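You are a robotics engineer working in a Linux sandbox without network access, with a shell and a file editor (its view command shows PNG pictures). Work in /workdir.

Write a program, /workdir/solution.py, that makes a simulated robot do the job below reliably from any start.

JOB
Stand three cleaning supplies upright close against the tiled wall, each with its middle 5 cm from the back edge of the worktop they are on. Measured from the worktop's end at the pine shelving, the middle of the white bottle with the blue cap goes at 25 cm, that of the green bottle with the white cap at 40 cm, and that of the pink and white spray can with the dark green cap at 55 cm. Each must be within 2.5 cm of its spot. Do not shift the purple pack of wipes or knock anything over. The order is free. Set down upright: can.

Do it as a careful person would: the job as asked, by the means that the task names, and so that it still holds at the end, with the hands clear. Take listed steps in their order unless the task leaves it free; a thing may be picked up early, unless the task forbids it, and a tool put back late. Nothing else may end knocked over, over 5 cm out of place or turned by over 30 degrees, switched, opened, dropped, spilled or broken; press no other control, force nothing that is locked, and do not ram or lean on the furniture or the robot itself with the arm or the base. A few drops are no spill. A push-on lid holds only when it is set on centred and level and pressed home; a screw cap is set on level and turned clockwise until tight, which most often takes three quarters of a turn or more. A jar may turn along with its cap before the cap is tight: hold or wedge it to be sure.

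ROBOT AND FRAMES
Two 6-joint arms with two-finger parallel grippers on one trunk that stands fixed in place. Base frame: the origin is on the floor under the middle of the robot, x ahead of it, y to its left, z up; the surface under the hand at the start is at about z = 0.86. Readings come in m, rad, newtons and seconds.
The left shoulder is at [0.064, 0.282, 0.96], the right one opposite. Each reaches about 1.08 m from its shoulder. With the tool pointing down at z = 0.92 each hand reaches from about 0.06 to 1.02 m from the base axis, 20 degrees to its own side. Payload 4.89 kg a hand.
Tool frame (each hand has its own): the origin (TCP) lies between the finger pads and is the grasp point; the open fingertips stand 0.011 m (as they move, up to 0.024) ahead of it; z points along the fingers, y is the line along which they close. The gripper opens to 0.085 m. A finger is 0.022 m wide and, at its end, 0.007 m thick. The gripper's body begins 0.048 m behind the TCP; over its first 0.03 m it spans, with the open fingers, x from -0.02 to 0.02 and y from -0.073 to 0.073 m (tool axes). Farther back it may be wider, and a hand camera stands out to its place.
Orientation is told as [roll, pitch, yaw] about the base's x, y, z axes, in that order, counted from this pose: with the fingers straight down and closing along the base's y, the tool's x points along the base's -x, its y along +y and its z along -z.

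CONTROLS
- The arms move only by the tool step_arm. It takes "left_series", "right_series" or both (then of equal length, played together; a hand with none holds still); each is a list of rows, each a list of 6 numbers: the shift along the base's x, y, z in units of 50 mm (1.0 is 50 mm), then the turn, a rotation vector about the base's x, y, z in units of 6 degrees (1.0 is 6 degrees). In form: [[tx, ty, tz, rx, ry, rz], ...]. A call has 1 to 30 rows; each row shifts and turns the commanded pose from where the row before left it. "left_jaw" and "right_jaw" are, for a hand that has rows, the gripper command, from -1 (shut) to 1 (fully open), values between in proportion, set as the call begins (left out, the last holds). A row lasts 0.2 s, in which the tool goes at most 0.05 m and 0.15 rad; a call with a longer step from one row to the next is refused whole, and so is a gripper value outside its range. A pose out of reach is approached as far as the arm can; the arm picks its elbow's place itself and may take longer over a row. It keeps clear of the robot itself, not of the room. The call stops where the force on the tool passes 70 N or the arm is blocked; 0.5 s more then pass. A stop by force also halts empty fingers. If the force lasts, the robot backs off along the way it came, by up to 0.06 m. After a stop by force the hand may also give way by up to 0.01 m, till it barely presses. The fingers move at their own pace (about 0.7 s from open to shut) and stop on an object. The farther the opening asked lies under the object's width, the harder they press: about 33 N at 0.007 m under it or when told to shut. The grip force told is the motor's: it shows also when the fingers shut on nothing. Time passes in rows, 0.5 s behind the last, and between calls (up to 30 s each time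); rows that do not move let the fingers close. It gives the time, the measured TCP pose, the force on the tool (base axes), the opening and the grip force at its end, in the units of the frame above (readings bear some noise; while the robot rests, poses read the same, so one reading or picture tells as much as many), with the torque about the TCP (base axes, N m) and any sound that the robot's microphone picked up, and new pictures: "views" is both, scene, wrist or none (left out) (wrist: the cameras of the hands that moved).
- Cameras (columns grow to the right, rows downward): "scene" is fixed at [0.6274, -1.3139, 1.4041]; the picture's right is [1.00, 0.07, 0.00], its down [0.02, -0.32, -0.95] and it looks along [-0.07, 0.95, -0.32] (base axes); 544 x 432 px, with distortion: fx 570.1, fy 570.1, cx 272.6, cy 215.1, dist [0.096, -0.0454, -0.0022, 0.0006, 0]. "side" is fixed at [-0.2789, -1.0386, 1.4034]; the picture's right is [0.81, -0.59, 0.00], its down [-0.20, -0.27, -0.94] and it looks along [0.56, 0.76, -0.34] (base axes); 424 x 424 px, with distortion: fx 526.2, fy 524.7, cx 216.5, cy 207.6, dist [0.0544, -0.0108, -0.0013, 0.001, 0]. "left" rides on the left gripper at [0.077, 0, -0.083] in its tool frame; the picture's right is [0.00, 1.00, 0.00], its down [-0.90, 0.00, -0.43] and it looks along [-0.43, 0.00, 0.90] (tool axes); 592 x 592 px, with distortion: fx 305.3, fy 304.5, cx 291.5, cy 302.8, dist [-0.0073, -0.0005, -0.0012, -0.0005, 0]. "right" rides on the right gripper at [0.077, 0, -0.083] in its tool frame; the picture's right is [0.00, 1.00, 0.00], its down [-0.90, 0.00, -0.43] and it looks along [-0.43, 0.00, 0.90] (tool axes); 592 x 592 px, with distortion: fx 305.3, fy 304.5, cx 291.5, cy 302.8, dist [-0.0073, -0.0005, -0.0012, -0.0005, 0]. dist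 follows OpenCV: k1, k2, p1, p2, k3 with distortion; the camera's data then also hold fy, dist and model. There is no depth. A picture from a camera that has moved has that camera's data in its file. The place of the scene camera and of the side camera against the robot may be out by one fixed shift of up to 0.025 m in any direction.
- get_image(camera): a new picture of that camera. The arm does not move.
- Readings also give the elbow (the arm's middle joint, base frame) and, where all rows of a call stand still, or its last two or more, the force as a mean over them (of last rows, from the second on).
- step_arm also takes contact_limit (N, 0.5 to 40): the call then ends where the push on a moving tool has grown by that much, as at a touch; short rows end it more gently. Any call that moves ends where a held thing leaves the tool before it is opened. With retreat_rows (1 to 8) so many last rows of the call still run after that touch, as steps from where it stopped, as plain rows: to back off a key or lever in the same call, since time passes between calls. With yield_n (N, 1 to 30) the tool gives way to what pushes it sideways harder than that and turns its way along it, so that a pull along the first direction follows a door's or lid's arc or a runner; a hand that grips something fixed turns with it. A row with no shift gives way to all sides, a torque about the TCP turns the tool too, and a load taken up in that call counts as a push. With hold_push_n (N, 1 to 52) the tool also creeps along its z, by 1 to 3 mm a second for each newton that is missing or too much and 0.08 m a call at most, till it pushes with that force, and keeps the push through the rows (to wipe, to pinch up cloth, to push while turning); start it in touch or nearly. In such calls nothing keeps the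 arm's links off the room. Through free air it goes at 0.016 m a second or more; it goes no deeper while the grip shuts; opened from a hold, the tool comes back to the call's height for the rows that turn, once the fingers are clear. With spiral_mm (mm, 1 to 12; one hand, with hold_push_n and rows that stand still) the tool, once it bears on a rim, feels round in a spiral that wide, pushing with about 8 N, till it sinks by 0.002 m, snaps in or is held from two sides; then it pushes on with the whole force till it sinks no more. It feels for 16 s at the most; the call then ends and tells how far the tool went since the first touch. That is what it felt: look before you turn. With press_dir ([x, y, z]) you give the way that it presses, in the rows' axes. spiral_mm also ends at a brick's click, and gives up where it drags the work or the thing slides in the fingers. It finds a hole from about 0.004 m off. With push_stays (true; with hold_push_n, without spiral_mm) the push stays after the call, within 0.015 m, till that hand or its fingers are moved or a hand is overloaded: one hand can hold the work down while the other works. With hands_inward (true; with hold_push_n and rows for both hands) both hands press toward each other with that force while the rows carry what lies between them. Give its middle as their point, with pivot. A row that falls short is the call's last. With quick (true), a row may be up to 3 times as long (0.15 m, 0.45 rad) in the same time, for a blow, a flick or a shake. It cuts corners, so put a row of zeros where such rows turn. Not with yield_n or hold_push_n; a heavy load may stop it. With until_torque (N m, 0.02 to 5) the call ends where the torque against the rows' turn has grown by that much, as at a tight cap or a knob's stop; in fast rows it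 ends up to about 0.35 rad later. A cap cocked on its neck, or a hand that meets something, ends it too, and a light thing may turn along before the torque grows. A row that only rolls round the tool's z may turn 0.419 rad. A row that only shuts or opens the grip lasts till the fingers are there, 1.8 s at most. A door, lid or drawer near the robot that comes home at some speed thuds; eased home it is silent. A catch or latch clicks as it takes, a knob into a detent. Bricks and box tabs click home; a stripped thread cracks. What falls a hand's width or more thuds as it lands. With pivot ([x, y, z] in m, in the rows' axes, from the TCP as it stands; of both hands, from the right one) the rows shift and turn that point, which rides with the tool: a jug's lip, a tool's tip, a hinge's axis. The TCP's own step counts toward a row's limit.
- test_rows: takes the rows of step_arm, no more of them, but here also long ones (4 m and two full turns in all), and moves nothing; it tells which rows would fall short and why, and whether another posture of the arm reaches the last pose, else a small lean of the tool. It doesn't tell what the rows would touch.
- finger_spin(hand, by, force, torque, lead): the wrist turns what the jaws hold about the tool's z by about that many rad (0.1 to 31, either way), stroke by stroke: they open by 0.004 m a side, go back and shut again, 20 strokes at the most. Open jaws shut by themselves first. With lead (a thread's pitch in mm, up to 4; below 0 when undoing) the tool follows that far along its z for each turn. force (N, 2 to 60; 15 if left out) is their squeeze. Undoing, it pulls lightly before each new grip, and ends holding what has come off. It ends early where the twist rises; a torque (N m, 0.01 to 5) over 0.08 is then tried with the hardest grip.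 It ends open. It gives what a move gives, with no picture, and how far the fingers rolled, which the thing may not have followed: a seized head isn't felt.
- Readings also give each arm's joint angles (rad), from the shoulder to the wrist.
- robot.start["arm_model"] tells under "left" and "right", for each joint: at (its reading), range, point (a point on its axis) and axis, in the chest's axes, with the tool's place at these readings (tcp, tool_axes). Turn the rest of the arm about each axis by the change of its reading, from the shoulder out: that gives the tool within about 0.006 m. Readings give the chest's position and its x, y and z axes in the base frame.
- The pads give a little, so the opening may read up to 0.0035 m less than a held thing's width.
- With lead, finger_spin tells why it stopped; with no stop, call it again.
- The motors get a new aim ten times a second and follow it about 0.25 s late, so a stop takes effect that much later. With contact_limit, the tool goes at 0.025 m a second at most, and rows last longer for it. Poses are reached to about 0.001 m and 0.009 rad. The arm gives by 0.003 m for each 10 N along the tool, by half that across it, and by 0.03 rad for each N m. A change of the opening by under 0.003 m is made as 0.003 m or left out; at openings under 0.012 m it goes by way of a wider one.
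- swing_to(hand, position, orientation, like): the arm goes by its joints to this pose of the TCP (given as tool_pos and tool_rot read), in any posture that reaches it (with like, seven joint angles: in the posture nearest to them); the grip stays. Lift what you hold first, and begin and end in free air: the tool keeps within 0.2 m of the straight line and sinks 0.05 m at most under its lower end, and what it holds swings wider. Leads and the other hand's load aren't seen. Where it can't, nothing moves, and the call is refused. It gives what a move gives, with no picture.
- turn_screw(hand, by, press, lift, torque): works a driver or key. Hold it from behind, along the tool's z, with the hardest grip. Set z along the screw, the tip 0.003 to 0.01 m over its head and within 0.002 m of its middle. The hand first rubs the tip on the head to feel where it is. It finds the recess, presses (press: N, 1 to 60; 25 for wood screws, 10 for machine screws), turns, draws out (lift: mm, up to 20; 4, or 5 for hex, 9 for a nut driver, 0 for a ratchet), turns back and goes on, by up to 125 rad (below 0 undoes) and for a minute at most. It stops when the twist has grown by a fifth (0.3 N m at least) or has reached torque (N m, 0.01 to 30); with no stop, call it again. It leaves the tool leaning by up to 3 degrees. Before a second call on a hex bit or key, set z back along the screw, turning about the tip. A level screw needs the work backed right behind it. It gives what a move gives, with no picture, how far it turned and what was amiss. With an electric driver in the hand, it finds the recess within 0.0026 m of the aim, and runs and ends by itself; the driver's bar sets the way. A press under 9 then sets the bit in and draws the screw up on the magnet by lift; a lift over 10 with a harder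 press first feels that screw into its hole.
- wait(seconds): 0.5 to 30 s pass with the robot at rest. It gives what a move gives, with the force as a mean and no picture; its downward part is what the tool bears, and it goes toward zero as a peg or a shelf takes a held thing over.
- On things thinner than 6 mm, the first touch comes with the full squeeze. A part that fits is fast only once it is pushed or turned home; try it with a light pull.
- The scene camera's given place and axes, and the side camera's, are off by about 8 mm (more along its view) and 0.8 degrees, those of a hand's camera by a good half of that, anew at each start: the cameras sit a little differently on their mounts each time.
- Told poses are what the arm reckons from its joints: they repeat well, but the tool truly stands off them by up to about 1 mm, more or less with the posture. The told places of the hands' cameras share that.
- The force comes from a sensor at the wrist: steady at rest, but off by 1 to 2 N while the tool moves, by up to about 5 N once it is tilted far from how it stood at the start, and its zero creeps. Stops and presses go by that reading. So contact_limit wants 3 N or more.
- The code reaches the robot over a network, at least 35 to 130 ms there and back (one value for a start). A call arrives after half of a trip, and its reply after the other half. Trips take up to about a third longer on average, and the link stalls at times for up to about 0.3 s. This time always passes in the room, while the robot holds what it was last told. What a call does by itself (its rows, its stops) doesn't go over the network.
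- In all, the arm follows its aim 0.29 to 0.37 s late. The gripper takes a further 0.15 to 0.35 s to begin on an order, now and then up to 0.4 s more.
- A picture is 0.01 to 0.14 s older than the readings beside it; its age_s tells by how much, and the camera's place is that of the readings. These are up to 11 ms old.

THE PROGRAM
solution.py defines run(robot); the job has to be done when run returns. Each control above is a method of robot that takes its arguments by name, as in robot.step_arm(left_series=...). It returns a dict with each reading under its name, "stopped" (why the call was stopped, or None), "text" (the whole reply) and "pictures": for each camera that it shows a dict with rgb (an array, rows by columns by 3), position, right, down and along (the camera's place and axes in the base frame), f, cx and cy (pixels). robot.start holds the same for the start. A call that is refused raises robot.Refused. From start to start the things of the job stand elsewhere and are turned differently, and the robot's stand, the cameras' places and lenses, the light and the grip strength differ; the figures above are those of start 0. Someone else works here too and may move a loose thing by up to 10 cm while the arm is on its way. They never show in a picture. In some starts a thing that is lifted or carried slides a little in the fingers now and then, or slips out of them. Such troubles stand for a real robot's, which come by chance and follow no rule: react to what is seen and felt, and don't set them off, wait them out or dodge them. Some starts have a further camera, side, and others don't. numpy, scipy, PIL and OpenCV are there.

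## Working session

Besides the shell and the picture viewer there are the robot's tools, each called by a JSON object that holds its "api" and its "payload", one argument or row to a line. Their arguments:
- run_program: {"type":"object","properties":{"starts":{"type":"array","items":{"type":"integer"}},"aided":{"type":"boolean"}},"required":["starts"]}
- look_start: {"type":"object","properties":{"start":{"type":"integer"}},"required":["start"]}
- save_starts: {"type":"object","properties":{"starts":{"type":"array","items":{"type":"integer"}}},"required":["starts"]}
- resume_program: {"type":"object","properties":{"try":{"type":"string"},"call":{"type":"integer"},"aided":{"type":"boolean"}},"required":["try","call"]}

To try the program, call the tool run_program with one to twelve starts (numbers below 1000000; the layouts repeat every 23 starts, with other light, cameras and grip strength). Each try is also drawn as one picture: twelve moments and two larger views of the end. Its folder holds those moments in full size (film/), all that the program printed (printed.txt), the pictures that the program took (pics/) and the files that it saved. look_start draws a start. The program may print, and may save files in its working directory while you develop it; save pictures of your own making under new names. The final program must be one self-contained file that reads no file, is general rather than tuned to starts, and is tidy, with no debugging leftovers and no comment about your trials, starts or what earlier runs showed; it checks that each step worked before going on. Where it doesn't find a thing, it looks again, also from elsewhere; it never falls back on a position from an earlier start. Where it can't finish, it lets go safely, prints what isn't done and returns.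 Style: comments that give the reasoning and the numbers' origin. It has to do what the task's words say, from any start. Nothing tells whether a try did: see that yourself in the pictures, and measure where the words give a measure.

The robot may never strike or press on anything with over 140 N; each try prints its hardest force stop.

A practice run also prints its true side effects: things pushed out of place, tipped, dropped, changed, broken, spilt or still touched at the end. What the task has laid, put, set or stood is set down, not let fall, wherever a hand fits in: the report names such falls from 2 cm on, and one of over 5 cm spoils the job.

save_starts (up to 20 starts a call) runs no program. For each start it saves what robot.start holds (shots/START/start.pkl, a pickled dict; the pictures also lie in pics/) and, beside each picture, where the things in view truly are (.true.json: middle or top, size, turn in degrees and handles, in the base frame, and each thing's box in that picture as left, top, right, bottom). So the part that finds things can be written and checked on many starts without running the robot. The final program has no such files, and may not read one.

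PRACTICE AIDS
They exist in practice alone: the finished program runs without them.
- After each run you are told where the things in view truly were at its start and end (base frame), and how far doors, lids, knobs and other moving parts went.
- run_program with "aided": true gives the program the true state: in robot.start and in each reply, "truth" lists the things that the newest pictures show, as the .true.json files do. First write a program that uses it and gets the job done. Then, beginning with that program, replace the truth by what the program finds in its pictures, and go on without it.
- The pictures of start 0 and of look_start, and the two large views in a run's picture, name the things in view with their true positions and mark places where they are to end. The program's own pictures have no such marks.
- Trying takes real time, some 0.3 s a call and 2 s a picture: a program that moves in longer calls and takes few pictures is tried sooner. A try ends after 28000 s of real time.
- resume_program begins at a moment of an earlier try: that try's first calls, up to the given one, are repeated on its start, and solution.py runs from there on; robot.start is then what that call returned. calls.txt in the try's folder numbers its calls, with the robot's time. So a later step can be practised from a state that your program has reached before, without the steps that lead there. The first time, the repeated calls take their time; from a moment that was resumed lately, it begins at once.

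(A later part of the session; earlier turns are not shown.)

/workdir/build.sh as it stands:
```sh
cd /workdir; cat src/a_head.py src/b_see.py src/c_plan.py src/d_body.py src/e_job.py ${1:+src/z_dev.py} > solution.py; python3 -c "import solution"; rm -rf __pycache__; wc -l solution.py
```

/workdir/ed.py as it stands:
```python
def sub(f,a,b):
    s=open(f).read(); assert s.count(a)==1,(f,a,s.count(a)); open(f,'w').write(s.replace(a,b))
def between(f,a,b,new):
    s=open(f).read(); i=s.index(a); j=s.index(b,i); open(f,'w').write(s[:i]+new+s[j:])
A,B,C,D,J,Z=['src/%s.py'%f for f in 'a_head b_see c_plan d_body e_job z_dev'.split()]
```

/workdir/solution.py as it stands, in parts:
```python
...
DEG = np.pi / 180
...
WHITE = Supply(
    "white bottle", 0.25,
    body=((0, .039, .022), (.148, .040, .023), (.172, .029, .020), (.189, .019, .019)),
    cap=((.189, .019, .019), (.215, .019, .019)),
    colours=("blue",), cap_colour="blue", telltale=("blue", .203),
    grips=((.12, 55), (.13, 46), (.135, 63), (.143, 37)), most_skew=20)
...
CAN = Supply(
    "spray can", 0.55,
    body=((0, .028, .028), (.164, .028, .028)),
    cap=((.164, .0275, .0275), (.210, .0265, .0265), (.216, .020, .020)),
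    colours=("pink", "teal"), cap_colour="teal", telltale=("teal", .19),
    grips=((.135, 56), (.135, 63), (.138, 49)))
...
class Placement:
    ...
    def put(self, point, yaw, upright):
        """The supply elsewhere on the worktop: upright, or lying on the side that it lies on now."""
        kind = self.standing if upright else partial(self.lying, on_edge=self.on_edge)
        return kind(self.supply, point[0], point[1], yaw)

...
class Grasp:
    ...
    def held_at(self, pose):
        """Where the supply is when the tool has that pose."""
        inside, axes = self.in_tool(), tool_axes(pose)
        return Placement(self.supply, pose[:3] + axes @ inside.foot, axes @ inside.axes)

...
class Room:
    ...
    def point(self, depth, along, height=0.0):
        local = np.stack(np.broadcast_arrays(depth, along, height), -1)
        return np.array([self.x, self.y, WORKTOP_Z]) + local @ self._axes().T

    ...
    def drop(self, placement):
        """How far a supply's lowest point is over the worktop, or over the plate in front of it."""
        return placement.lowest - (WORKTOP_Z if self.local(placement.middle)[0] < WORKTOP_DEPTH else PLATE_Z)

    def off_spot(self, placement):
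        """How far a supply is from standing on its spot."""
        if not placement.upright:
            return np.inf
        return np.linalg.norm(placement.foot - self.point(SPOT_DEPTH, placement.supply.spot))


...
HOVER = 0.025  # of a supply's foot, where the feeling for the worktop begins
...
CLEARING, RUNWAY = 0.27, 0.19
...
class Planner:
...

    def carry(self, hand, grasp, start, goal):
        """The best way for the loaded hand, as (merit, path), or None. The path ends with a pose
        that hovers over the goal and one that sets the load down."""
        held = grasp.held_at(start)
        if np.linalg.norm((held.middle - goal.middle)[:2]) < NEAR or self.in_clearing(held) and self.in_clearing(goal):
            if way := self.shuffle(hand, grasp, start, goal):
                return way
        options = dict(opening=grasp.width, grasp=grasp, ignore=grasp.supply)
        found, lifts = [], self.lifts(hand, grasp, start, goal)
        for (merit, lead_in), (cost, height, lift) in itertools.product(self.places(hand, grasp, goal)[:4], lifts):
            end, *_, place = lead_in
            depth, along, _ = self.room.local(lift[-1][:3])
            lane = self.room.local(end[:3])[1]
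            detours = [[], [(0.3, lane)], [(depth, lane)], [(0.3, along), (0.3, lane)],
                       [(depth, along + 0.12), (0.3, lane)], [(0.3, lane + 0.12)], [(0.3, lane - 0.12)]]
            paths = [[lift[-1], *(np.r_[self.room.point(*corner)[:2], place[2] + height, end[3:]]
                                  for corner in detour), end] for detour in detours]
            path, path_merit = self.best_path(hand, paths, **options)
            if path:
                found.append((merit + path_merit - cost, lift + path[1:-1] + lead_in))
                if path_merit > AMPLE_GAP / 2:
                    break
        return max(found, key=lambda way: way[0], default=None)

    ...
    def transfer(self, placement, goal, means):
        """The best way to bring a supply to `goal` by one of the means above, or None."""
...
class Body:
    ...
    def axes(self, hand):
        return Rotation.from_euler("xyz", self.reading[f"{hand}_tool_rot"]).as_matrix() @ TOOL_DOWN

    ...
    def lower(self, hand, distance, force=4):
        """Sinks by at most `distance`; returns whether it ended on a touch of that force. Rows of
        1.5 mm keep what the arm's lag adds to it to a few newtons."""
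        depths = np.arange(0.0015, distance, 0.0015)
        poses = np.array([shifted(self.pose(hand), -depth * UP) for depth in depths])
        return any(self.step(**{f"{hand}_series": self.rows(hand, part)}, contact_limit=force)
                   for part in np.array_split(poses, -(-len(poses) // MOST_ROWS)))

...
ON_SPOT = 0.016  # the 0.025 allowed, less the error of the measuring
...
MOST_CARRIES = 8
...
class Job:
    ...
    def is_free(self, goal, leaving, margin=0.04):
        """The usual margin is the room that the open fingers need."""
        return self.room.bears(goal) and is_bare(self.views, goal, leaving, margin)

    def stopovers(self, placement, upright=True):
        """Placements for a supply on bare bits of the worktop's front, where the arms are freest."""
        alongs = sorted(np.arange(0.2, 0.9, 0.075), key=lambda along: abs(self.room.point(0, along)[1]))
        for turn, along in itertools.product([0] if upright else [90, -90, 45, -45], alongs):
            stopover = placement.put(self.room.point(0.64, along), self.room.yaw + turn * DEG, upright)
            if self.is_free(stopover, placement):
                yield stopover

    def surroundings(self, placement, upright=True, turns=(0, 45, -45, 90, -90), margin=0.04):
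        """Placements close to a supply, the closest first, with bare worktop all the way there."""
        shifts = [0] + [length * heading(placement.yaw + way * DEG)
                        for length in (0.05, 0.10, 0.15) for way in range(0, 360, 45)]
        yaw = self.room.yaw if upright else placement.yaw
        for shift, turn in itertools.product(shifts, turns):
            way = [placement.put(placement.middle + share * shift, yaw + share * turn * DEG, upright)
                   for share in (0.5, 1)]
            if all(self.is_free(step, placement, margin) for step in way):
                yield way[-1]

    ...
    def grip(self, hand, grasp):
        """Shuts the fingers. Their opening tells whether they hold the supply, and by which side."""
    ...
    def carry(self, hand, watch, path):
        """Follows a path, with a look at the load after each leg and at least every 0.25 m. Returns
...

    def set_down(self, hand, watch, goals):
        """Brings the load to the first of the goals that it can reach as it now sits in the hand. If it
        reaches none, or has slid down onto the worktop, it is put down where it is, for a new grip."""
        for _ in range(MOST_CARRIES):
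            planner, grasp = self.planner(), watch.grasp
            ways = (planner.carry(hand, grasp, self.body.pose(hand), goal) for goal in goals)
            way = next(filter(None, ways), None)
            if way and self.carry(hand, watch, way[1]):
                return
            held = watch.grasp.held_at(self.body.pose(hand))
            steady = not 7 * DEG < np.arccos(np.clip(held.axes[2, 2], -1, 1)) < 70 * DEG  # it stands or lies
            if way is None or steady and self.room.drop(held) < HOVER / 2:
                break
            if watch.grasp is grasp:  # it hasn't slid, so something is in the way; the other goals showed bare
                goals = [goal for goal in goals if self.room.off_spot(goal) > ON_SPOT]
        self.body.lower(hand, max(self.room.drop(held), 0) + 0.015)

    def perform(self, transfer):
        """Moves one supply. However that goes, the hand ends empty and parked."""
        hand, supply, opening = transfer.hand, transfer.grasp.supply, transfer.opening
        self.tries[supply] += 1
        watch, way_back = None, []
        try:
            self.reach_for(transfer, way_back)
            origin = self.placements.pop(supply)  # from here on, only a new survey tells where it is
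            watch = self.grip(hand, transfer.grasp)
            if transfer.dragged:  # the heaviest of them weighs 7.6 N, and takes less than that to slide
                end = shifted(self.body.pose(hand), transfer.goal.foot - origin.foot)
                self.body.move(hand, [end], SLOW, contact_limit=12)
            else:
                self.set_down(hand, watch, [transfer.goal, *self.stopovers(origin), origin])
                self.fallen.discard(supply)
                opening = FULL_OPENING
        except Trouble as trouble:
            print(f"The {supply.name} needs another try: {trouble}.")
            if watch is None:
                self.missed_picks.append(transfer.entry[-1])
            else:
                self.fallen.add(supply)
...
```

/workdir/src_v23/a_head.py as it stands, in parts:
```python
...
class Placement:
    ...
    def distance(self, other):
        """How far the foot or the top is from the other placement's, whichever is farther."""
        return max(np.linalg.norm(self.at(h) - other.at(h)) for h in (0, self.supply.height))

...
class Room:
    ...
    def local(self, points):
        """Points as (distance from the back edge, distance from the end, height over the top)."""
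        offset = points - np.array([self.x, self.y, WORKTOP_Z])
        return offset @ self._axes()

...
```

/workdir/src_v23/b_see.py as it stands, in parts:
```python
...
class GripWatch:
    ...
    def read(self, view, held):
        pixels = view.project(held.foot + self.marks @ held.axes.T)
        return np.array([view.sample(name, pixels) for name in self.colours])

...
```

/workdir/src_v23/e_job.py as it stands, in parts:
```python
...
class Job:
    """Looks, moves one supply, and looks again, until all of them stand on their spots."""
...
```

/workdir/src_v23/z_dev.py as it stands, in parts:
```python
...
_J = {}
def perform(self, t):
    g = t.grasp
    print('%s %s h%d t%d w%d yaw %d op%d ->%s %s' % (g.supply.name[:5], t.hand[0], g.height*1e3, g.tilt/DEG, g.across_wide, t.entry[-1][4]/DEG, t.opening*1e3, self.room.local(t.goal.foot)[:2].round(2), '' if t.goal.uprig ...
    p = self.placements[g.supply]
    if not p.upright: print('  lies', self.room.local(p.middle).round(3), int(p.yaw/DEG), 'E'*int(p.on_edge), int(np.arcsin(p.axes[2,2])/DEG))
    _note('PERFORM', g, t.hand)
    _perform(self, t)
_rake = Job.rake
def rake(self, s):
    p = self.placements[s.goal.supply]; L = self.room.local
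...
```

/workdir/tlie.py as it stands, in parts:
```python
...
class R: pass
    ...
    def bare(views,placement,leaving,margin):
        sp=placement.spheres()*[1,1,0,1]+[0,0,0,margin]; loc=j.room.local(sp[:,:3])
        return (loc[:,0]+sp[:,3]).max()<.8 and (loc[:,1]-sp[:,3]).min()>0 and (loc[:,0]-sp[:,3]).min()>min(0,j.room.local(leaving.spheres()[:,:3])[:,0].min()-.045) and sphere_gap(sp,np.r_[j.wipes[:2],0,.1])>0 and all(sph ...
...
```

View /tmp/m.png

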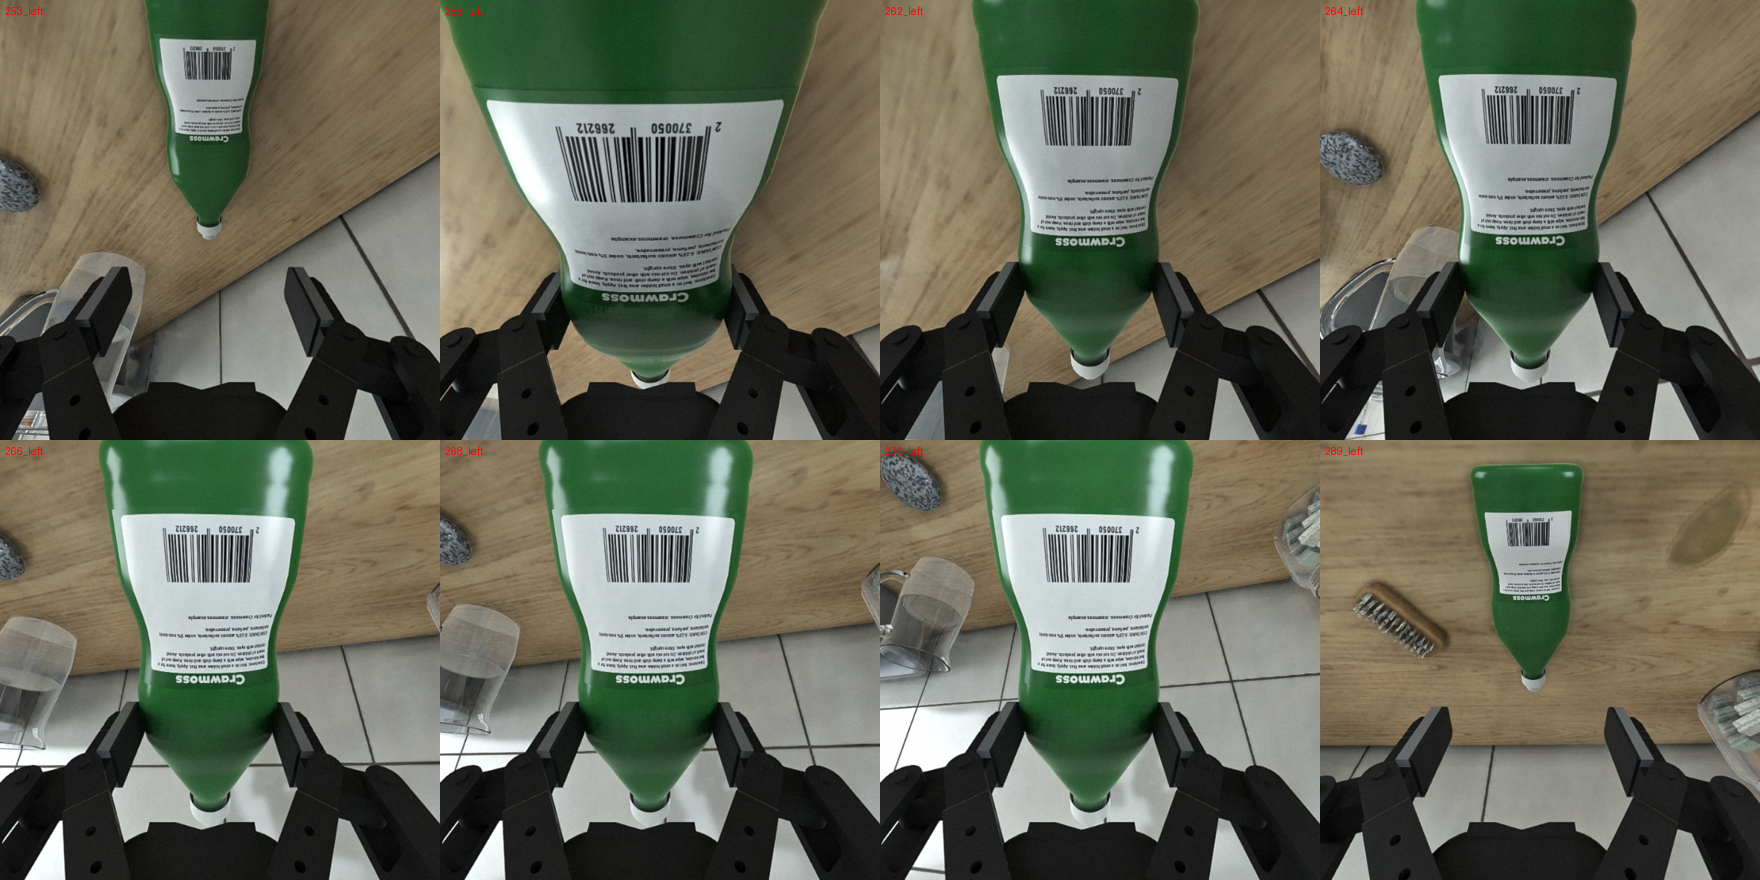

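```bash
cd /workdir && cat > /tmp/fb.py <<'E'
import glob,re,ast
for d in sorted(glob.glob('runs/040_*')):
    pr=open(d+'/printed.txt').read().split('\n'); rx=float(pr[0].split()[1])
    plans=[l for l in pr if '->[' in l and 'RAKE' not in l]
    blocks=open(d+'/log.txt').read().split('PERFORM')[1:]
    for p,b in zip(plans,blocks):
        L=b.split('SURVEY')[0].split('\n'); held=False; tr=[]
        for l in L:
            if "_jaw': -1.0" in l: held=True
            if held and l.startswith('  step'):
                pose=ast.literal_eval(re.search(r'\[.*?\]',l).group(0)); 
                if "_jaw': 1.0" in l or float(re.search(r' w (\S+)',l).group(1))<.012: tr.append('REL' if "_jaw': 1.0" in l else 'LOST'); tr.append('(%.2f,%.2f)'%(rx-pose[0],pose[2]-.86)); break
                tr.append('%.2f'%(rx-pose[0]))
            if 'watch True' in l: tr.append('S')
        if 'S' in tr or 'LOST' in tr: print(d[14:],p[:22],p[p.index('->'):],' '.join(tr))
E
python3 /tmp/fb.py
```

```text
1017 white l h143 t37 w0 ya ->[0.05 0.25]  0.54 0.54 S 0.54 REL (0.54,0.16)
1017 white l h143 t37 w0 ya ->[0.05 0.25]  0.54 0.54 0.54 0.41 0.27 LOST (0.20,0.18)
1017 white l h100 t52 w0 ya ->[0.05 0.25]  0.36 0.36 0.36 0.35 0.33 0.32 0.30 0.30 LOST (0.27,0.24)
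1017 white l h143 t37 w0 ya ->[0.05 0.25]  0.28 0.28 0.28 0.27 0.19 0.07 S 0.07 0.06 REL (0.06,0.15)
2303 white l h100 t52 w1 ya ->[0.05 0.25]  0.87 0.87 0.87 0.87 S 0.87 0.68 0.49 0.30 0.27 0.19 0.06 0.06 REL (0.06,0.10)
2303 spray l h135 t56 w0 ya ->[0.05 0.55]  0.61 0.61 S 0.62 REL (0.62,0.16)
2303 spray l h135 t56 w0 ya ->[0.05 0.55]  0.61 0.61 0.62 LOST (0.62,0.27)
2306 green r h105 t50 w0 ya ->[0.05 0.4 ]  0.45 0.45 0.45 0.27 0.22 LOST (0.22,0.17)
2306 green r h100 t90 w0 ya ->[0.3 0.3] lying 0.19 0.19 0.23 0.23 S 0.23 REL (0.23,0.07)
2306 green r h100 t65 w1 ya ->[0.28 0.51]  0.21 0.21 0.24 0.26 LOST (0.26,0.12)
2306 spray r h138 t49 w0 ya ->[0.05 0.55]  0.57 0.57 S 0.57 REL (0.57,0.16)
2306 spray r h138 t49 w0 ya ->[0.05 0.55]  0.57 0.57 S 0.57 REL (0.57,0.16)
2306 spray r h138 t49 w0 ya ->[0.05 0.55]  0.57 0.57 S 0.57 REL (0.57,0.16)
2306 spray r h138 t49 w0 ya ->[0.05 0.55]  0.57 0.57 S 0.57 REL (0.57,0.16)
2306 spray r h138 t49 w0 ya ->[0.05 0.55]  0.57 0.57 LOST (0.57,0.27)
2306 spray r h138 t49 w0 ya ->[0.05 0.55]  0.58 0.58 0.58 0.42 0.27 0.19 0.19 S 0.19 0.19 0.19 0.19 0.42 0.65 0.65 0.65 REL (0.65,0.18)
2306 spray r h135 t56 w0 ya ->[0.05 0.55]  0.65 0.65 0.65 0.46 0.27 0.19 S 0.19 REL (0.19,0.16)
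2309 green r h100 t78 w1 ya ->[0.37 0.52] lying 0.19 0.19 0.32 0.32 S 0.32 REL (0.32,0.04)
2312 green r h105 t50 w0 ya ->[0.05 0.4 ]  0.68 0.68 S 0.68 REL (0.68,0.13)
2312 green l h105 t50 w0 ya ->[0.05 0.4 ]  0.68 0.68 0.68 S 0.68 0.68 0.47 0.27 0.19 S 0.19 0.07 0.07 REL (0.07,0.16)
2312 spray r h135 t56 w0 ya ->[0.05 0.55]  0.66 0.66 S 0.66 REL (0.66,0.16)
2312 spray r h135 t56 w0 ya ->[0.05 0.55]  0.66 0.66 0.66 S 0.66 0.66 0.47 0.27 0.19 0.07 0.07 REL (0.06,0.21)
2312 white l h143 t37 w0 ya ->[0.05 0.25]  0.50 0.50 0.50 LOST (0.50,0.28)
2312 white l h120 t55 w0 ya ->[0.05 0.25]  0.48 0.48 0.48 0.48 0.30 0.27 0.19 0.06 0.06 S REL (0.06,0.12)
2321 white r h120 t55 w0 ya ->[0.05 0.25]  0.58 0.58 LOST (0.58,0.26)
2321 white r h120 t55 w0 ya ->[0.05 0.25]  0.56 0.56 S 0.56 REL (0.56,0.15)
2321 white r h120 t55 w0 ya ->[0.05 0.25]  0.56 0.56 S 0.56 REL (0.56,0.14)
2321 spray r h135 t56 w0 ya ->[0.05 0.55]  0.59 0.59 0.59 0.43 0.27 0.20 0.20 S 0.20 REL (0.20,0.19)
2321 green l h105 t50 w0 ya ->[0.05 0.4 ]  0.71 0.71 S 0.71 REL (0.71,0.13)
65444 green r h100 t58 w1 ya ->[0.34 0.46]  0.32 0.32 0.32 S 0.32 0.33 0.33 0.33 0.33 REL (0.33,0.10)
65444 green r h130 t36 w0 ya ->[0.05 0.4 ]  0.34 0.34 S 0.34 REL (0.34,0.16)
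8206 green r h105 t50 w0 ya ->[0.05 0.4 ]  0.76 0.76 S 0.76 REL (0.76,0.13)
8206 green r h105 t50 w0 ya ->[0.05 0.4 ]  0.76 0.76 S 0.76 REL (0.76,0.13)
8206 green r h105 t50 w0 ya ->[0.05 0.4 ]  0.76 0.76 0.76 0.52 0.27 0.19 S 0.19 REL (0.19,0.13)
8206 white r h120 t55 w0 ya ->[0.05 0.25]  0.50 0.50 0.50 LOST (0.50,0.26)
8311 green r h105 t50 w0 ya ->[0.05 0.4 ]  0.77 0.77 0.77 LOST (0.62,0.24)
8311 green r h105 t50 w0 ya ->[0.05 0.4 ]  0.70 0.70 S 0.70 REL (0.70,0.13)
8311 green r h105 t50 w0 ya ->[0.05 0.4 ]  0.70 0.70 0.70 0.48 0.27 0.19 S 0.19 REL (0.19,0.14)
8311 spray r h135 t56 w0 ya ->[0.05 0.55]  0.58 0.58 0.58 0.44 0.30 0.27 0.19 S 0.19 0.06 0.06 REL (0.06,0.14)
8311 green r h117 t43 w0 ya ->[0.05 0.4 ]  0.21 0.21 S 0.20 REL (0.20,0.14)
8521 spray r h135 t56 w0 ya ->[0.05 0.55]  0.68 0.68 0.68 0.47 S 0.47 LOST (0.27,0.28)
9256 green r h105 t50 w0 ya ->[0.05 0.4 ]  0.76 0.76 0.76 0.76 0.52 0.27 0.19 0.19 S 0.19 REL (0.19,0.14)
9256 spray r h138 t49 w0 ya ->[0.05 0.55]  0.67 0.67 0.67 0.47 0.27 LOST (0.23,0.24)
9256 white r h120 t55 w0 ya ->[0.05 0.25]  0.74 0.74 0.74 0.58 0.43 0.28 LOST (0.28,0.26)
9256 white l h143 t37 w0 ya ->[0.05 0.25]  0.33 0.33 S 0.33 REL (0.33,0.17)
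9256 white l h143 t37 w0 ya ->[0.05 0.25]  0.33 0.33 0.33 S 0.33 0.33 0.27 0.19 0.07 S 0.07 0.07 REL (0.07,0.22)
```

```bash
cd /workdir && cat > /tmp/e.py <<'E'
from ed import *
sub(C,'''    def carry(self, hand, grasp, start, goal):
        """The best way for the loaded hand''','''    def carry(self, hand, grasp, start, goal, may_lift=True):
        """The best way for the loaded hand''')
sub(C,'''                return way
        options = dict(opening=grasp.width''','''                return way
        if not may_lift:
            return None
        options = dict(opening=grasp.width''')
sub(J,'''    def surroundings(self, placement''','''    def havens(self, placement):
        """Bare places for a supply that can't be brought to its goal: where it is, in front, and in the clearing."""
        back = [placement.put(self.room.point((CLEARING + RUNWAY) / 2, along), self.room.yaw, upright=True)
                for along in np.linspace(WHITE.spot, CAN.spot, 5)]
        return [placement, *self.stopovers(placement), *(goal for goal in back if self.is_free(goal, placement))]

    def surroundings(self, placement''')
between(J,'    def set_down(self','    def perform(self','''    def set_down(self, hand, watch, goal, havens):
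        """Brings the load to its goal or, if it can't get there as it now sits in the hand, to the nearest haven
        for a new grip. If it reaches none, or has slid down onto the worktop, it is put down where it is."""
        goals, gripped = [goal], watch.grasp
        held = gripped.held_at(self.body.pose(hand))
        for _ in range(MOST_CARRIES):
            planner, grasp = self.planner(), watch.grasp
            # What has slid in a weak grip is about to fall, so while it is low it stays low.
            may_lift = grasp.firm or grasp is gripped or self.room.drop(held) > 2 * HOVER
            ways = (planner.carry(hand, grasp, self.body.pose(hand), place, may_lift)
                    for place in goals + sorted(havens, key=held.distance))
            way = next(filter(None, ways), None)
            if way and self.carry(hand, watch, way[1]):
                return
            held = watch.grasp.held_at(self.body.pose(hand))
            steady = not 7 * DEG < np.arccos(np.clip(held.axes[2, 2], -1, 1)) < 70 * DEG  # it stands or lies
            if way is None or steady and self.room.drop(held) < HOVER / 2:
                break
            # If it hasn't slid, something is in the way. All places but its spot have shown bare.
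            if watch.grasp is grasp and self.room.off_spot(goal) <= ON_SPOT:
                goals = []
        self.body.lower(hand, max(self.room.drop(held), 0) + 0.015)

''')
sub(J,"self.set_down(hand, watch, [transfer.goal, *self.stopovers(origin), origin])","self.set_down(hand, watch, transfer.goal, self.havens(origin))")
E
PYTHONPATH=. python3 /tmp/e.py && sh build.sh && awk 'length>120' solution.py; grep -n "def has_slid" -A32 src/b_see.py; grep -n "def is_bare" -A30 src/b_see.py
```

```text
1667 solution.py
233:    def has_slid(self, view, pose):
234-        """Whether the supply sits differently than at the last look; `grasp` is brought up to date."""
235-        build = lambda height, back, tilt: replace(self.grasp, height=height, back=back, tilt=tilt)
236-        before = np.array([self.grasp.height, self.grasp.back, self.grasp.tilt, 0, 0])
237-        # In doubt it hasn't moved. One that hangs upright may slide, but its weight keeps it so.
238-        doubts = 0.009 / self.UNITS * ((1, 2, 3, 0.5, 0.5) if self.grasp.held_at(pose).upright else 1)
239-
240-        def score(numbers, reach):
241-            held = build(*numbers[:3]).held_at(pose)
242-            across = np.cross(tool_axes(pose)[:, 1], held.axes[:, 2])
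243-            held = held.turned(numbers[3] * across + numbers[4] * held.axes[:, 2], pose[:3])
244-            misses = np.square(self.read(view, held) - self.looks).ravel()
245-            mismatch = np.nanmean(np.r_[misses, [0.7] * (len(misses) // 20)])  # few marks in sight prove nothing
246-            return 0.3 * agreement([view], held, reach) - mismatch - np.linalg.norm((numbers - before) * doubts)
247-
248-        seeds = [before + (slide, 0, swing * DEG, lean * DEG, 0) for slide in np.arange(0, 0.07, 0.008)
249-                 for swing in range(-24, 25, 8) for lean in (-4, 0, 4)]
250-        seeds = [before] + sorted(seeds, key=lambda numbers: -score(numbers, 0.006))[:2]
251-        fitted = [fit(score, seed, self.UNITS, (0.005, 0.002)) for seed in seeds]
252-        after = max(fitted, key=lambda numbers: score(numbers, 0.003))[:3]
253-        slid = (abs(after - before[:3]) > (0.007, 0.007, 4 * DEG)).any()  # more than the fit's scatter
254-        if slid:
255-            self.grasp = build(*after)
256-        return slid
257-
258-
259-def guesses(view, supply, room):
260-    """For each patch of the supply's telltale colour, the placement that explains it best: standing,
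261-    lying flat and lying on edge. From one place these can look alike."""
262-    colour, height = supply.telltale
263-    _, _, stats, centres = cv2.connectedComponentsWithStats((view.maps[colour] > 0.5).astype(np.uint8))
264-    for patch in np.argsort(-stats[1:, cv2.CC_STAT_AREA])[:8] + 1:
265-        if stats[patch, cv2.CC_STAT_AREA] < 40:
328:def is_bare(views, placement, leaving, margin):
329-    """Whether the worktop under a placement, and `margin` around it, shows as wood from somewhere.
330-    What the supply itself covers where it is `leaving` from is free as well."""
331-    spheres = placement.spheres()
332-    rings = (spheres[:, None, :3] + (spheres[:, None, 3:] + more) * CIRCLE for more in np.linspace(-0.01, margin, 3))
333-    points = np.vstack(list(rings)) * (1, 1, 0) + WORKTOP_Z * UP
334-    wood = np.nan_to_num([view.sample("wood", view.project(points)) for view in views]).max(axis=0) > 0.5
335-    covered = cdist(points[..., :2].reshape(-1, 2), leaving.spheres()[:, :2]).min(axis=1) < 0.045
336-    return (wood.ravel() | covered).all()
```

```bash
cd /workdir && cat > /tmp/e.py <<'E'
from ed import *
sub(Z,"_rake = Job.rake\n","""_carry = Job.carry
def carry(self, hand, watch, path):
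    end = watch.grasp.held_at(path[-1]); top = max(self.room.drop(watch.grasp.held_at(p)) for p in path)
    if end.distance(_J['goal']) > .02: print('  HAVEN', self.room.local(end.middle)[:2].round(2), 'up' if end.upright else 'lying', 'from', self.room.local(path[0][:3]).round(2), 'top %.2f' % top)
    return _carry(self, hand, watch, path)
Job.carry = carry
_rake = Job.rake
""")
sub(Z,"    g = t.grasp\n","    g = t.grasp; _J['goal'] = t.goal\n")
E
PYTHONPATH=. python3 /tmp/e.py && sh build.sh dev
```

```text
1742 solution.py
```

{"api": "run_program", "payload": {
  "starts": [460264,2306,1017,9256,2321,2312]
}}

```text
start 460264: the program ran to its end; ended at 410 s after 172 calls; force stops 0; side effects: none; picture: runs/043_start460264/film.png
truly, at the start (base frame, m): cream cleaner middle [0.441, 0.379, 0.963], turned 0.0 degrees; kitchen unit worktop top [0.591, -0.253, 0.86], turned -90.0 degrees; washing-up liquid middle [0.452, 0.19, 0.972], turned 0.0 degrees; air freshener can middle [0.325, -0.037, 0.957], turned 12.0 degrees; pack of floor wipes middle [0.286, -0.304, 0.886], turned 7.0 degrees; cream cleaner flip lid middle [0.441, 0.379, 1.07], turned to -0.0 degrees (shut 0.0, open 150.0); wooden scrubbing brush middle [0.54, 0.23, 0.907], turned 0.0 degrees; lid middle [0.325, -0.037, 1.05], turned 12.0 degrees; sponge middle [0.53, -0.22, 0.876]; nail brush middle [0.615, -0.03, 0.877], turned 88.0 degrees; vinegar mister cap middle [0.703, 0.37, 0.978], turned -70.0 degrees; water mister button middle [0.734, 0.321, 0.981], slid to -0.0 (shut 0.0, open 0.004); water mister cap middle [0.734, 0.321, 0.978], turned -70.0 degrees; spray arm middle [0.545, -0.02, 0.868], turned 84.0 degrees; towel roll middle [0.616, 0.48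, 1.051]; steel scourer middle [0.64, -0.28, 0.877]
truly, at the end (base frame, m): cream cleaner middle [0.938, 0.144, 0.963], turned 22.0 degrees; kitchen unit worktop top [0.591, -0.253, 0.86], turned -90.0 degrees; washing-up liquid middle [0.938, -0.006, 0.972], turned 13.0 degrees; air freshener can middle [0.944, -0.159, 0.957], turned -20.0 degrees; pack of floor wipes middle [0.286, -0.304, 0.886], turned 7.0 degrees; sesame jar middle [0.582, 0.518, 1.544], turned -90.0 degrees; sign slider middle [0.592, 0.523, 1.278], slid to 0.0 (shut 0.0, open 0.058); dishwasher sign middle [0.621, 0.528, 1.278], turned 0.0 degrees; semolina jar middle [0.562, 0.648, 1.539], turned -92.0 degrees
truly, parts that move: cream cleaner flip lid turns from 0 (shut) to 150 (open) degrees: -0 at the start, -0 to -0 on the way, -0 at the end; water mister button slides from 0 (shut) to 4 (open) mm: -0 at the start, -0 to -0 on the way, -0 at the end; soap mister button slides from 0 (shut) to 4 (open) mm: -0 at the start, -0 to -0 on the way, -0 at the end; vinegar mister button slides from 0 (shut) to 4 (open) mm: -0 at the start, -0 to -0 on the way, -0 at the end; sign slider slides from 0 (shut) to 58 (open) mm: 0 at the start, 0 to 0 on the way, 0 at the end
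room 0.994 0.394 -0.2
green r h105 t50 w0 yaw -11 op85 ->[0.05 0.4 ] 
  slid h109 b19 t48
  slid h119 b28 t49
green l h105 t50 w0 yaw 14 op85 ->[0.05 0.4 ] 
  slid h131 b12 t49
green l h105 t50 w0 yaw 14 op85 ->[0.05 0.4 ] 
spray r h135 t56 w0 yaw 0 op85 ->[0.05 0.55] 
white r h120 t55 w0 yaw 8 op85 ->[0.05 0.25] 
Done: the white bottle stands 2 mm from its spot.
Done: the green bottle stands 3 mm from its spot.
Done: the spray can stands 6 mm from its spot.
clock 410 real 464 pics 69

start 2306: the program ran to its end; ended at 336 s after 144 calls; force stops 0; side effects: none; picture: runs/043_start2306/film.png
truly, at the start (base frame, m): cream cleaner middle [0.277, 0.185, 0.963], turned 0.0 degrees; kitchen unit worktop top [0.591, -0.253, 0.86], turned -90.0 degrees; washing-up liquid middle [0.554, 0.154, 0.972], turned 0.0 degrees; air freshener can middle [0.424, -0.192, 0.957], turned -64.0 degrees; pack of floor wipes middle [0.332, -0.516, 0.886], turned -168.0 degrees; lid middle [0.424, -0.192, 1.05], turned -64.0 degrees; cream cleaner flip lid middle [0.277, 0.185, 1.07], turned to -0.0 degrees (shut 0.0, open 150.0); sponge middle [0.53, -0.22, 0.876]; nail brush middle [0.615, -0.03, 0.877], turned 88.0 degrees; wooden scrubbing brush middle [0.54, 0.23, 0.907], turned 0.0 degrees; spray arm middle [0.545, -0.02, 0.868], turned 84.0 degrees; steel scourer middle [0.64, -0.28, 0.877]; vinegar bowl middle [0.55, -0.39, 0.894], turned 0.0 degrees; water mister button middle [0.734, 0.321, 0.981], slid to -0.0 (shut 0.0, open 0.004); water mister cap middle [0.734, 0.321, 0.978], turned -70.0 degrees; towel roll middle [0.616, 0.48, 1.051]
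truly, at the end (base frame, m): cream cleaner middle [0.937, 0.148, 0.963], turned -151.0 degrees; kitchen unit worktop top [0.591, -0.253, 0.86], turned -90.0 degrees; washing-up liquid middle [0.938, -0.001, 0.973], turned -8.0 degrees; air freshener can middle [0.938, -0.152, 0.957], turned -74.0 degrees; pack of floor wipes middle [0.332, -0.516, 0.886], turned -168.0 degrees; sesame jar middle [0.582, 0.518, 1.544], turned -90.0 degrees; sign slider middle [0.592, 0.523, 1.278], slid to 0.0 (shut 0.0, open 0.058); dishwasher sign middle [0.621, 0.528, 1.278], turned 0.0 degrees
truly, parts that move: cream cleaner flip lid turns from 0 (shut) to 150 (open) degrees: -0 at the start, -0 to -0 on the way, -0 at the end; water mister button slides from 0 (shut) to 4 (open) mm: -0 at the start, -0 to -0 on the way, -0 at the end; sign slider slides from 0 (shut) to 58 (open) mm: 0 at the start, 0 to 0 on the way, 0 at the end; vinegar mister button slides from 0 (shut) to 4 (open) mm: -0 at the start, -0 to -0 on the way, -0 at the end; soap mister button slides from 0 (shut) to 4 (open) mm: -0 at the start, -0 to -0 on the way, -0 at the end
room 0.990 0.398 0.2
green r h105 t50 w0 yaw 0 op85 ->[0.05 0.4 ] 
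  slid h130 b7 t50
green r h105 t50 w0 yaw 5 op85 ->[0.05 0.4 ] 
spray r h138 t49 w0 yaw -20 op85 ->[0.05 0.55] 
white r h120 t55 w0 yaw 179 op85 ->[0.05 0.25] 
Done: the white bottle stands 2 mm from its spot.
Done: the green bottle stands 2 mm from its spot.
Done: the spray can stands 2 mm from its spot.
clock 336 real 404 pics 58

start 1017: the program ran to its end; ended at 520 s after 222 calls; force stops 0; side effects: none; picture: runs/043_start1017/film.png
truly, at the start (base frame, m): cream cleaner middle [0.463, 0.246, 0.963], turned 0.0 degrees; kitchen unit worktop top [0.591, -0.203, 0.86], turned -90.0 degrees; washing-up liquid middle [0.293, 0.178, 0.972], turned 0.0 degrees; air freshener can middle [0.228, -0.119, 0.957], turned 71.0 degrees; pack of floor wipes middle [0.337, -0.414, 0.886], turned -171.0 degrees; cream cleaner flip lid middle [0.463, 0.246, 1.07], turned to -0.0 degrees (shut 0.0, open 150.0); wooden scrubbing brush middle [0.54, 0.28, 0.907], turned 0.0 degrees; steel scourer middle [0.64, -0.23, 0.877]; sponge middle [0.53, -0.17, 0.876]; vinegar bowl middle [0.55, -0.34, 0.894], turned 0.0 degrees; water jug middle [0.78, -0.34, 0.965], turned -160.0 degrees; water mister button middle [0.734, 0.371, 0.981], slid to -0.0 (shut 0.0, open 0.004); water mister cap middle [0.734, 0.371, 0.978], turned -70.0 degrees; vinegar mister cap middle [0.703, 0.42, 0.978], turned -70.0 degrees; towel roll middle [0.616, 0.53, 1.051]; soap mister cap middle [0.75, 0.428, 0.978], turned -70.0 degrees
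truly, at the end (base frame, m): cream cleaner middle [0.937, 0.193, 0.963], turned 2.0 degrees; kitchen unit worktop top [0.591, -0.203, 0.86], turned -90.0 degrees; washing-up liquid middle [0.934, 0.042, 0.972], turned 180.0 degrees; air freshener can middle [0.937, -0.107, 0.957], turned 141.0 degrees; pack of floor wipes middle [0.337, -0.414, 0.886], turned -171.0 degrees; sesame jar middle [0.582, 0.568, 1.544], turned -90.0 degrees; sign slider middle [0.592, 0.573, 1.278], slid to 0.0 (shut 0.0, open 0.058)
truly, parts that move: cream cleaner flip lid turns from 0 (shut) to 150 (open) degrees: -0 at the start, -0 to 0.1 on the way, -0 at the end; water mister button slides from 0 (shut) to 4 (open) mm: -0 at the start, -0 to -0 on the way, -0 at the end; sign slider slides from 0 (shut) to 58 (open) mm: 0 at the start, 0 to 0 on the way, 0 at the end; vinegar mister button slides from 0 (shut) to 4 (open) mm: -0 at the start, -0 to -0 on the way, -0 at the end; soap mister button slides from 0 (shut) to 4 (open) mm: -0 at the start, -0 to -0 on the way, -0 at the end
room 0.992 0.443 -0.1
spray r h138 t49 w0 yaw -20 op85 ->[0.05 0.55] 
  stop t=64 stopped in row 9 (right hand): the held thing left the tool; the comma
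The spray can needs another try: it slipped out of the fingers.
spray r h112 t58 w1 yaw 172 op85 ->[0.05 0.55] 
  lies [0.722 0.539 0.028] 172  0
  stop t=149 stopped in row 11 (right hand): the held thing left the tool; the comm
The spray can needs another try: it slipped out of the fingers.
spray r h100 t52 w1 yaw 159 op85 ->[0.05 0.55] 
  lies [0.439 0.483 0.038] 159  5
  slid h104 b14 t51
  stop t=222 stopped in row 12 (right hand): the held thing left the tool; the comm
The spray can needs another try: it slipped out of the fingers.
spray r h138 t49 w0 yaw 0 op85 ->[0.05 0.55] 
white l h143 t37 w0 yaw -1 op85 ->[0.05 0.25] 
  slid h223 b11 t36
green r h105 t50 w0 yaw 180 op85 ->[0.05 0.4 ] 
  slid h113 b9 t48
  slid h121 b8 t50
Done: the white bottle stands 4 mm from its spot.
Done: the green bottle stands 7 mm from its spot.
Done: the spray can stands 2 mm from its spot.
clock 520 real 591 pics 88

start 9256: the program ran to its end; ended at 636 s after 257 calls; force stops 0; side effects: none; picture: runs/043_start9256/film.png
truly, at the start (base frame, m): cream cleaner middle [0.24, 0.183, 0.963], turned 0.0 degrees; kitchen unit worktop top [0.591, -0.253, 0.86], turned -90.0 degrees; washing-up liquid middle [0.246, -0.12, 0.972], turned 0.0 degrees; air freshener can middle [0.334, -0.086, 0.957], turned -105.0 degrees; pack of floor wipes middle [0.335, -0.535, 0.886], turned -151.0 degrees; lid middle [0.334, -0.086, 1.05], turned -105.0 degrees; wooden scrubbing brush middle [0.54, 0.23, 0.907], turned 0.0 degrees; sponge middle [0.53, -0.22, 0.876]; cream cleaner flip lid middle [0.24, 0.183, 1.07], turned to -0.0 degrees (shut 0.0, open 150.0); towel roll middle [0.616, 0.48, 1.051]; vinegar mister cap middle [0.703, 0.37, 0.978], turned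 -70.0 degrees; water mister button middle [0.734, 0.321, 0.981], slid to -0.0 (shut 0.0, open 0.004); water mister cap middle [0.734, 0.321, 0.978], turned -70.0 degrees; steel scourer middle [0.64, -0.28, 0.877]; sign slider middle [0.592, 0.523, 1.278], slid to 0.0 (shut 0.0, open 0.058); soap mister cap middle [0.75, 0.378, 0.978], turned -70.0 degrees
truly, at the end (base frame, m): cream cleaner middle [0.939, 0.146, 0.963], turned -153.0 degrees; kitchen unit worktop top [0.591, -0.253, 0.86], turned -90.0 degrees; washing-up liquid middle [0.945, -0.007, 0.973], turned 0.0 degrees; air freshener can middle [0.942, -0.158, 0.957], turned 34.0 degrees; pack of floor wipes middle [0.335, -0.535, 0.886], turned -151.0 degrees; sesame jar middle [0.582, 0.518, 1.544], turned -90.0 degrees; sign slider middle [0.592, 0.523, 1.278], slid to 0.0 (shut 0.0, open 0.058); dishwasher sign middle [0.621, 0.528, 1.278], turned 0.0 degrees; sesame jar lid middle [0.582, 0.518, 1.683], turned to -0.0 degrees (shut 0.0, open 150.0)
truly, parts that move: cream cleaner flip lid turns from 0 (shut) to 150 (open) degrees: -0 at the start, -0 to -0 on the way, -0 at the end; water mister button slides from 0 (shut) to 4 (open) mm: -0 at the start, -0 to -0 on the way, -0 at the end; sign slider slides from 0 (shut) to 58 (open) mm: 0 at the start, 0 to 0 on the way, 0 at the end; vinegar mister button slides from 0 (shut) to 4 (open) mm: -0 at the start, -0 to -0 on the way, -0 at the end; soap mister button slides from 0 (shut) to 4 (open) mm: -0 at the start, -0 to -0 on the way, -0 at the end; sesame jar lid turns from 0 (shut) to 150 (open) degrees: -0 at the start, -0 to -0 on the way, -0 at the end
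room 0.992 0.394 0.0
green r h117 t43 w0 yaw -4 op85 ->[0.05 0.4 ] 
  stop t=65 stopped in row 6 (right hand): the held thing left the tool; the comma
The green bottle needs another try: it slipped out of the fingers.
green r h105 t50 w0 yaw -9 op85 ->[0.05 0.4 ] 
  slid h123 b12 t52
green r h105 t50 w0 yaw -12 op85 ->[0.05 0.4 ] 
  slid h130 b11 t49
green r h105 t50 w0 yaw -11 op85 ->[0.05 0.4 ] 
  slid h113 b6 t50
spray r h138 t49 w0 yaw 0 op85 ->[0.05 0.55] 
  stop t=345 stopped in row 5 (right hand): the held thing left the tool; the comma
The spray can needs another try: it slipped out of the fingers.
spray r h112 t58 w1 yaw 188 op85 ->[0.05 0.55] 
  lies [0.758 0.511 0.028] -171  0
white r h120 t55 w0 yaw 182 op85 ->[0.05 0.25] 
  stop t=529 stopped in row 6 (right hand): the force on the tool changed by as muc
  slid h131 b9 t56
  stop t=533 stopped in row 2 (right hand): the force on the tool changed by as muc
  slid h167 b13 t56
white r h120 t55 w0 yaw 27 op85 ->[0.05 0.25] 
Done: the white bottle stands 3 mm from its spot.
Done: the green bottle stands 4 mm from its spot.
Done: the spray can stands 4 mm from its spot.
clock 636 real 728 pics 98

start 2321: the program ran to its end; ended at 525 s after 225 calls; force stops 0; side effects: none; picture: runs/043_start2321/film.png
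truly, at the start (base frame, m): cream cleaner middle [0.425, 0.03, 0.963], turned 0.0 degrees; kitchen unit worktop top [0.591, -0.303, 0.86], turned -90.0 degrees; washing-up liquid middle [0.274, -0.331, 0.972], turned 0.0 degrees; air freshener can middle [0.406, -0.175, 0.957], turned -132.0 degrees; pack of floor wipes middle [0.296, -0.562, 0.886], turned 173.0 degrees; cream cleaner flip lid middle [0.425, 0.03, 1.07], turned to -0.0 degrees (shut 0.0, open 150.0); lid middle [0.406, -0.175, 1.05], turned -132.0 degrees; wooden scrubbing brush middle [0.54, 0.18, 0.907], turned 0.0 degrees; sponge middle [0.53, -0.27, 0.876]; vinegar bowl middle [0.55, -0.44, 0.894], turned 0.0 degrees; steel scourer middle [0.64, -0.33, 0.877]; towel roll middle [0.616, 0.43, 1.051]; vinegar mister cap middle [0.703, 0.32, 0.978], turned -70.0 degrees; water mister button middle [0.734, 0.271, 0.981], slid to -0.0 (shut 0.0, open 0.004); water mister cap middle [0.734, 0.271, 0.978], turned -70.0 degrees; spray arm middle [0.545, -0.07, 0.868], turned 84.0 degrees
truly, at the end (base frame, m): cream cleaner middle [0.937, 0.094, 0.963], turned 28.0 degrees; kitchen unit worktop top [0.591, -0.303, 0.86], turned -90.0 degrees; washing-up liquid middle [0.938, -0.056, 0.972], turned -178.0 degrees; air freshener can middle [0.936, -0.206, 0.957], turned 51.0 degrees; pack of floor wipes middle [0.296, -0.562, 0.886], turned 173.0 degrees; sign slider middle [0.592, 0.473, 1.278], slid to 0.0 (shut 0.0, open 0.058)
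truly, parts that move: cream cleaner flip lid turns from 0 (shut) to 150 (open) degrees: -0 at the start, -0 to -0 on the way, -0 at the end; water mister button slides from 0 (shut) to 4 (open) mm: -0 at the start, -0 to -0 on the way, -0 at the end; sign slider slides from 0 (shut) to 58 (open) mm: 0 at the start, 0 to 0 on the way, 0 at the end; vinegar mister button slides from 0 (shut) to 4 (open) mm: -0 at the start, -0 to -0 on the way, -0 at the end; soap mister button slides from 0 (shut) to 4 (open) mm: -0 at the start, -0 to -0 on the way, -0 at the end; top kitchen unit drawer slides from 0 (shut) to 655 (open) mm: 0 at the start, 0 to 0 on the way, 0 at the end; second kitchen unit drawer slides from 0 (shut) to 655 (open) mm: 0 at the start, 0 to 0 on the way, 0 at the end
room 0.992 0.344 -0.1
white r h120 t55 w0 yaw 2 op85 ->[0.05 0.25] 
spray r h135 t56 w0 yaw -40 op85 ->[0.05 0.55] 
  stop t=140 stopped in row 7 (right hand): the held thing left the tool; the comma
The spray can needs another try: it slipped out of the fingers.
spray r h100 t52 w1 yaw 123 op85 ->[0.05 0.55] 
  lies [0.654 0.417 0.028] 123  0
  slid h110 b9 t50
green l h117 t43 w0 yaw -167 op85 ->[0.05 0.4 ] 
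  slid h145 b14 t42
green l h105 t50 w0 yaw -161 op85 ->[0.05 0.4 ] 
  stop t=345 stopped in row 7 (left hand): the held thing left the tool; the comman
The green bottle needs another try: it slipped out of the fingers.
  stop t=348 stopped in row 3 (left hand): the held thing left the tool; the comman
green l h105 t50 w0 yaw -160 op85 ->[0.05 0.4 ] 
  stop t=427 stopped in row 3 (left hand): the force on the tool changed by as much
  slid h130 b3 t49
green l h105 t50 w0 yaw 1 op85 ->[0.05 0.4 ] 
Done: the white bottle stands 4 mm from its spot.
Done: the green bottle stands 1 mm from its spot.
Done: the spray can stands 2 mm from its spot.
clock 525 real 567 pics 86

start 2312: the program ran to its end; ended at 477 s after 202 calls; force stops 0; side effects: none; picture: runs/043_start2312/film.png
truly, at the start (base frame, m): cream cleaner middle [0.551, 0.404, 0.963], turned 0.0 degrees; kitchen unit worktop top [0.641, -0.203, 0.86], turned -90.0 degrees; washing-up liquid middle [0.376, 0.124, 0.972], turned 0.0 degrees; air freshener can middle [0.387, 0.021, 0.957], turned 129.0 degrees; pack of floor wipes middle [0.334, -0.153, 0.886], turned -42.0 degrees; cream cleaner flip lid middle [0.551, 0.404, 1.07], turned to -0.0 degrees (shut 0.0, open 150.0); wooden scrubbing brush middle [0.59, 0.28, 0.907], turned 0.0 degrees; sponge middle [0.58, -0.17, 0.876]; lid middle [0.387, 0.021, 1.05], turned 129.0 degrees; steel scourer middle [0.69, -0.23, 0.877]; vinegar bowl middle [0.6, -0.34, 0.894], turned 0.0 degrees; nail brush middle [0.665, 0.02, 0.877], turned 88.0 degrees; vinegar mister button middle [0.753, 0.42, 0.981], slid to -0.0 (shut 0.0, open 0.004); towel roll middle [0.666, 0.53, 1.051]; vinegar mister cap middle [0.753, 0.42, 0.978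], turned -70.0 degrees; spray arm middle [0.595, 0.03, 0.868], turned 84.0 degrees
truly, at the end (base frame, m): cream cleaner middle [0.986, 0.192, 0.963], turned 1.0 degrees; kitchen unit worktop top [0.641, -0.203, 0.86], turned -90.0 degrees; washing-up liquid middle [0.989, 0.043, 0.972], turned 0.0 degrees; air freshener can middle [0.987, -0.105, 0.957], turned 100.0 degrees; pack of floor wipes middle [0.334, -0.153, 0.886], turned -42.0 degrees; sesame jar middle [0.632, 0.568, 1.544], turned -90.0 degrees
truly, parts that move: cream cleaner flip lid turns from 0 (shut) to 150 (open) degrees: -0 at the start, -0 to -0 on the way, -0 at the end; vinegar mister button slides from 0 (shut) to 4 (open) mm: -0 at the start, -0 to -0 on the way, -0 at the end; sign slider slides from 0 (shut) to 58 (open) mm: 0 at the start, 0 to 0 on the way, 0 at the end; water mister button slides from 0 (shut) to 4 (open) mm: -0 at the start, -0 to -0 on the way, -0 at the end; top kitchen unit drawer slides from 0 (shut) to 655 (open) mm: 0 at the start, 0 to 0 on the way, 0 at the end; second kitchen unit drawer slides from 0 (shut) to 655 (open) mm: 0 at the start, 0 to 0 on the way, 0 at the end; soap mister button slides from 0 (shut) to 4 (open) mm: -0 at the start, -0 to -0 on the way, -0 at the end
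room 1.041 0.444 -0.0
green r h105 t50 w0 yaw 0 op85 ->[0.05 0.4 ] 
  stop t=73 stopped in row 9 (right hand): the held thing left the tool; the comma
The green bottle needs another try: it slipped out of the fingers.
spray r h135 t56 w0 yaw 0 op85 ->[0.05 0.55] 
  slid h157 b7 t55
spray r h135 t56 w0 yaw 0 op85 ->[0.05 0.55] 
green l h105 t50 w0 yaw 20 op85 ->[0.05 0.4 ] 
white l h143 t37 w1 yaw 87 op85 ->[0.49 0.09] 
white l h143 t37 w0 yaw -1 op85 ->[0.05 0.25] 
  slid h150 b11 t37
Done: the white bottle stands 5 mm from its spot.
Done: the green bottle stands 3 mm from its spot.
Done: the spray can stands 1 mm from its spot.
clock 477 real 530 pics 81
```

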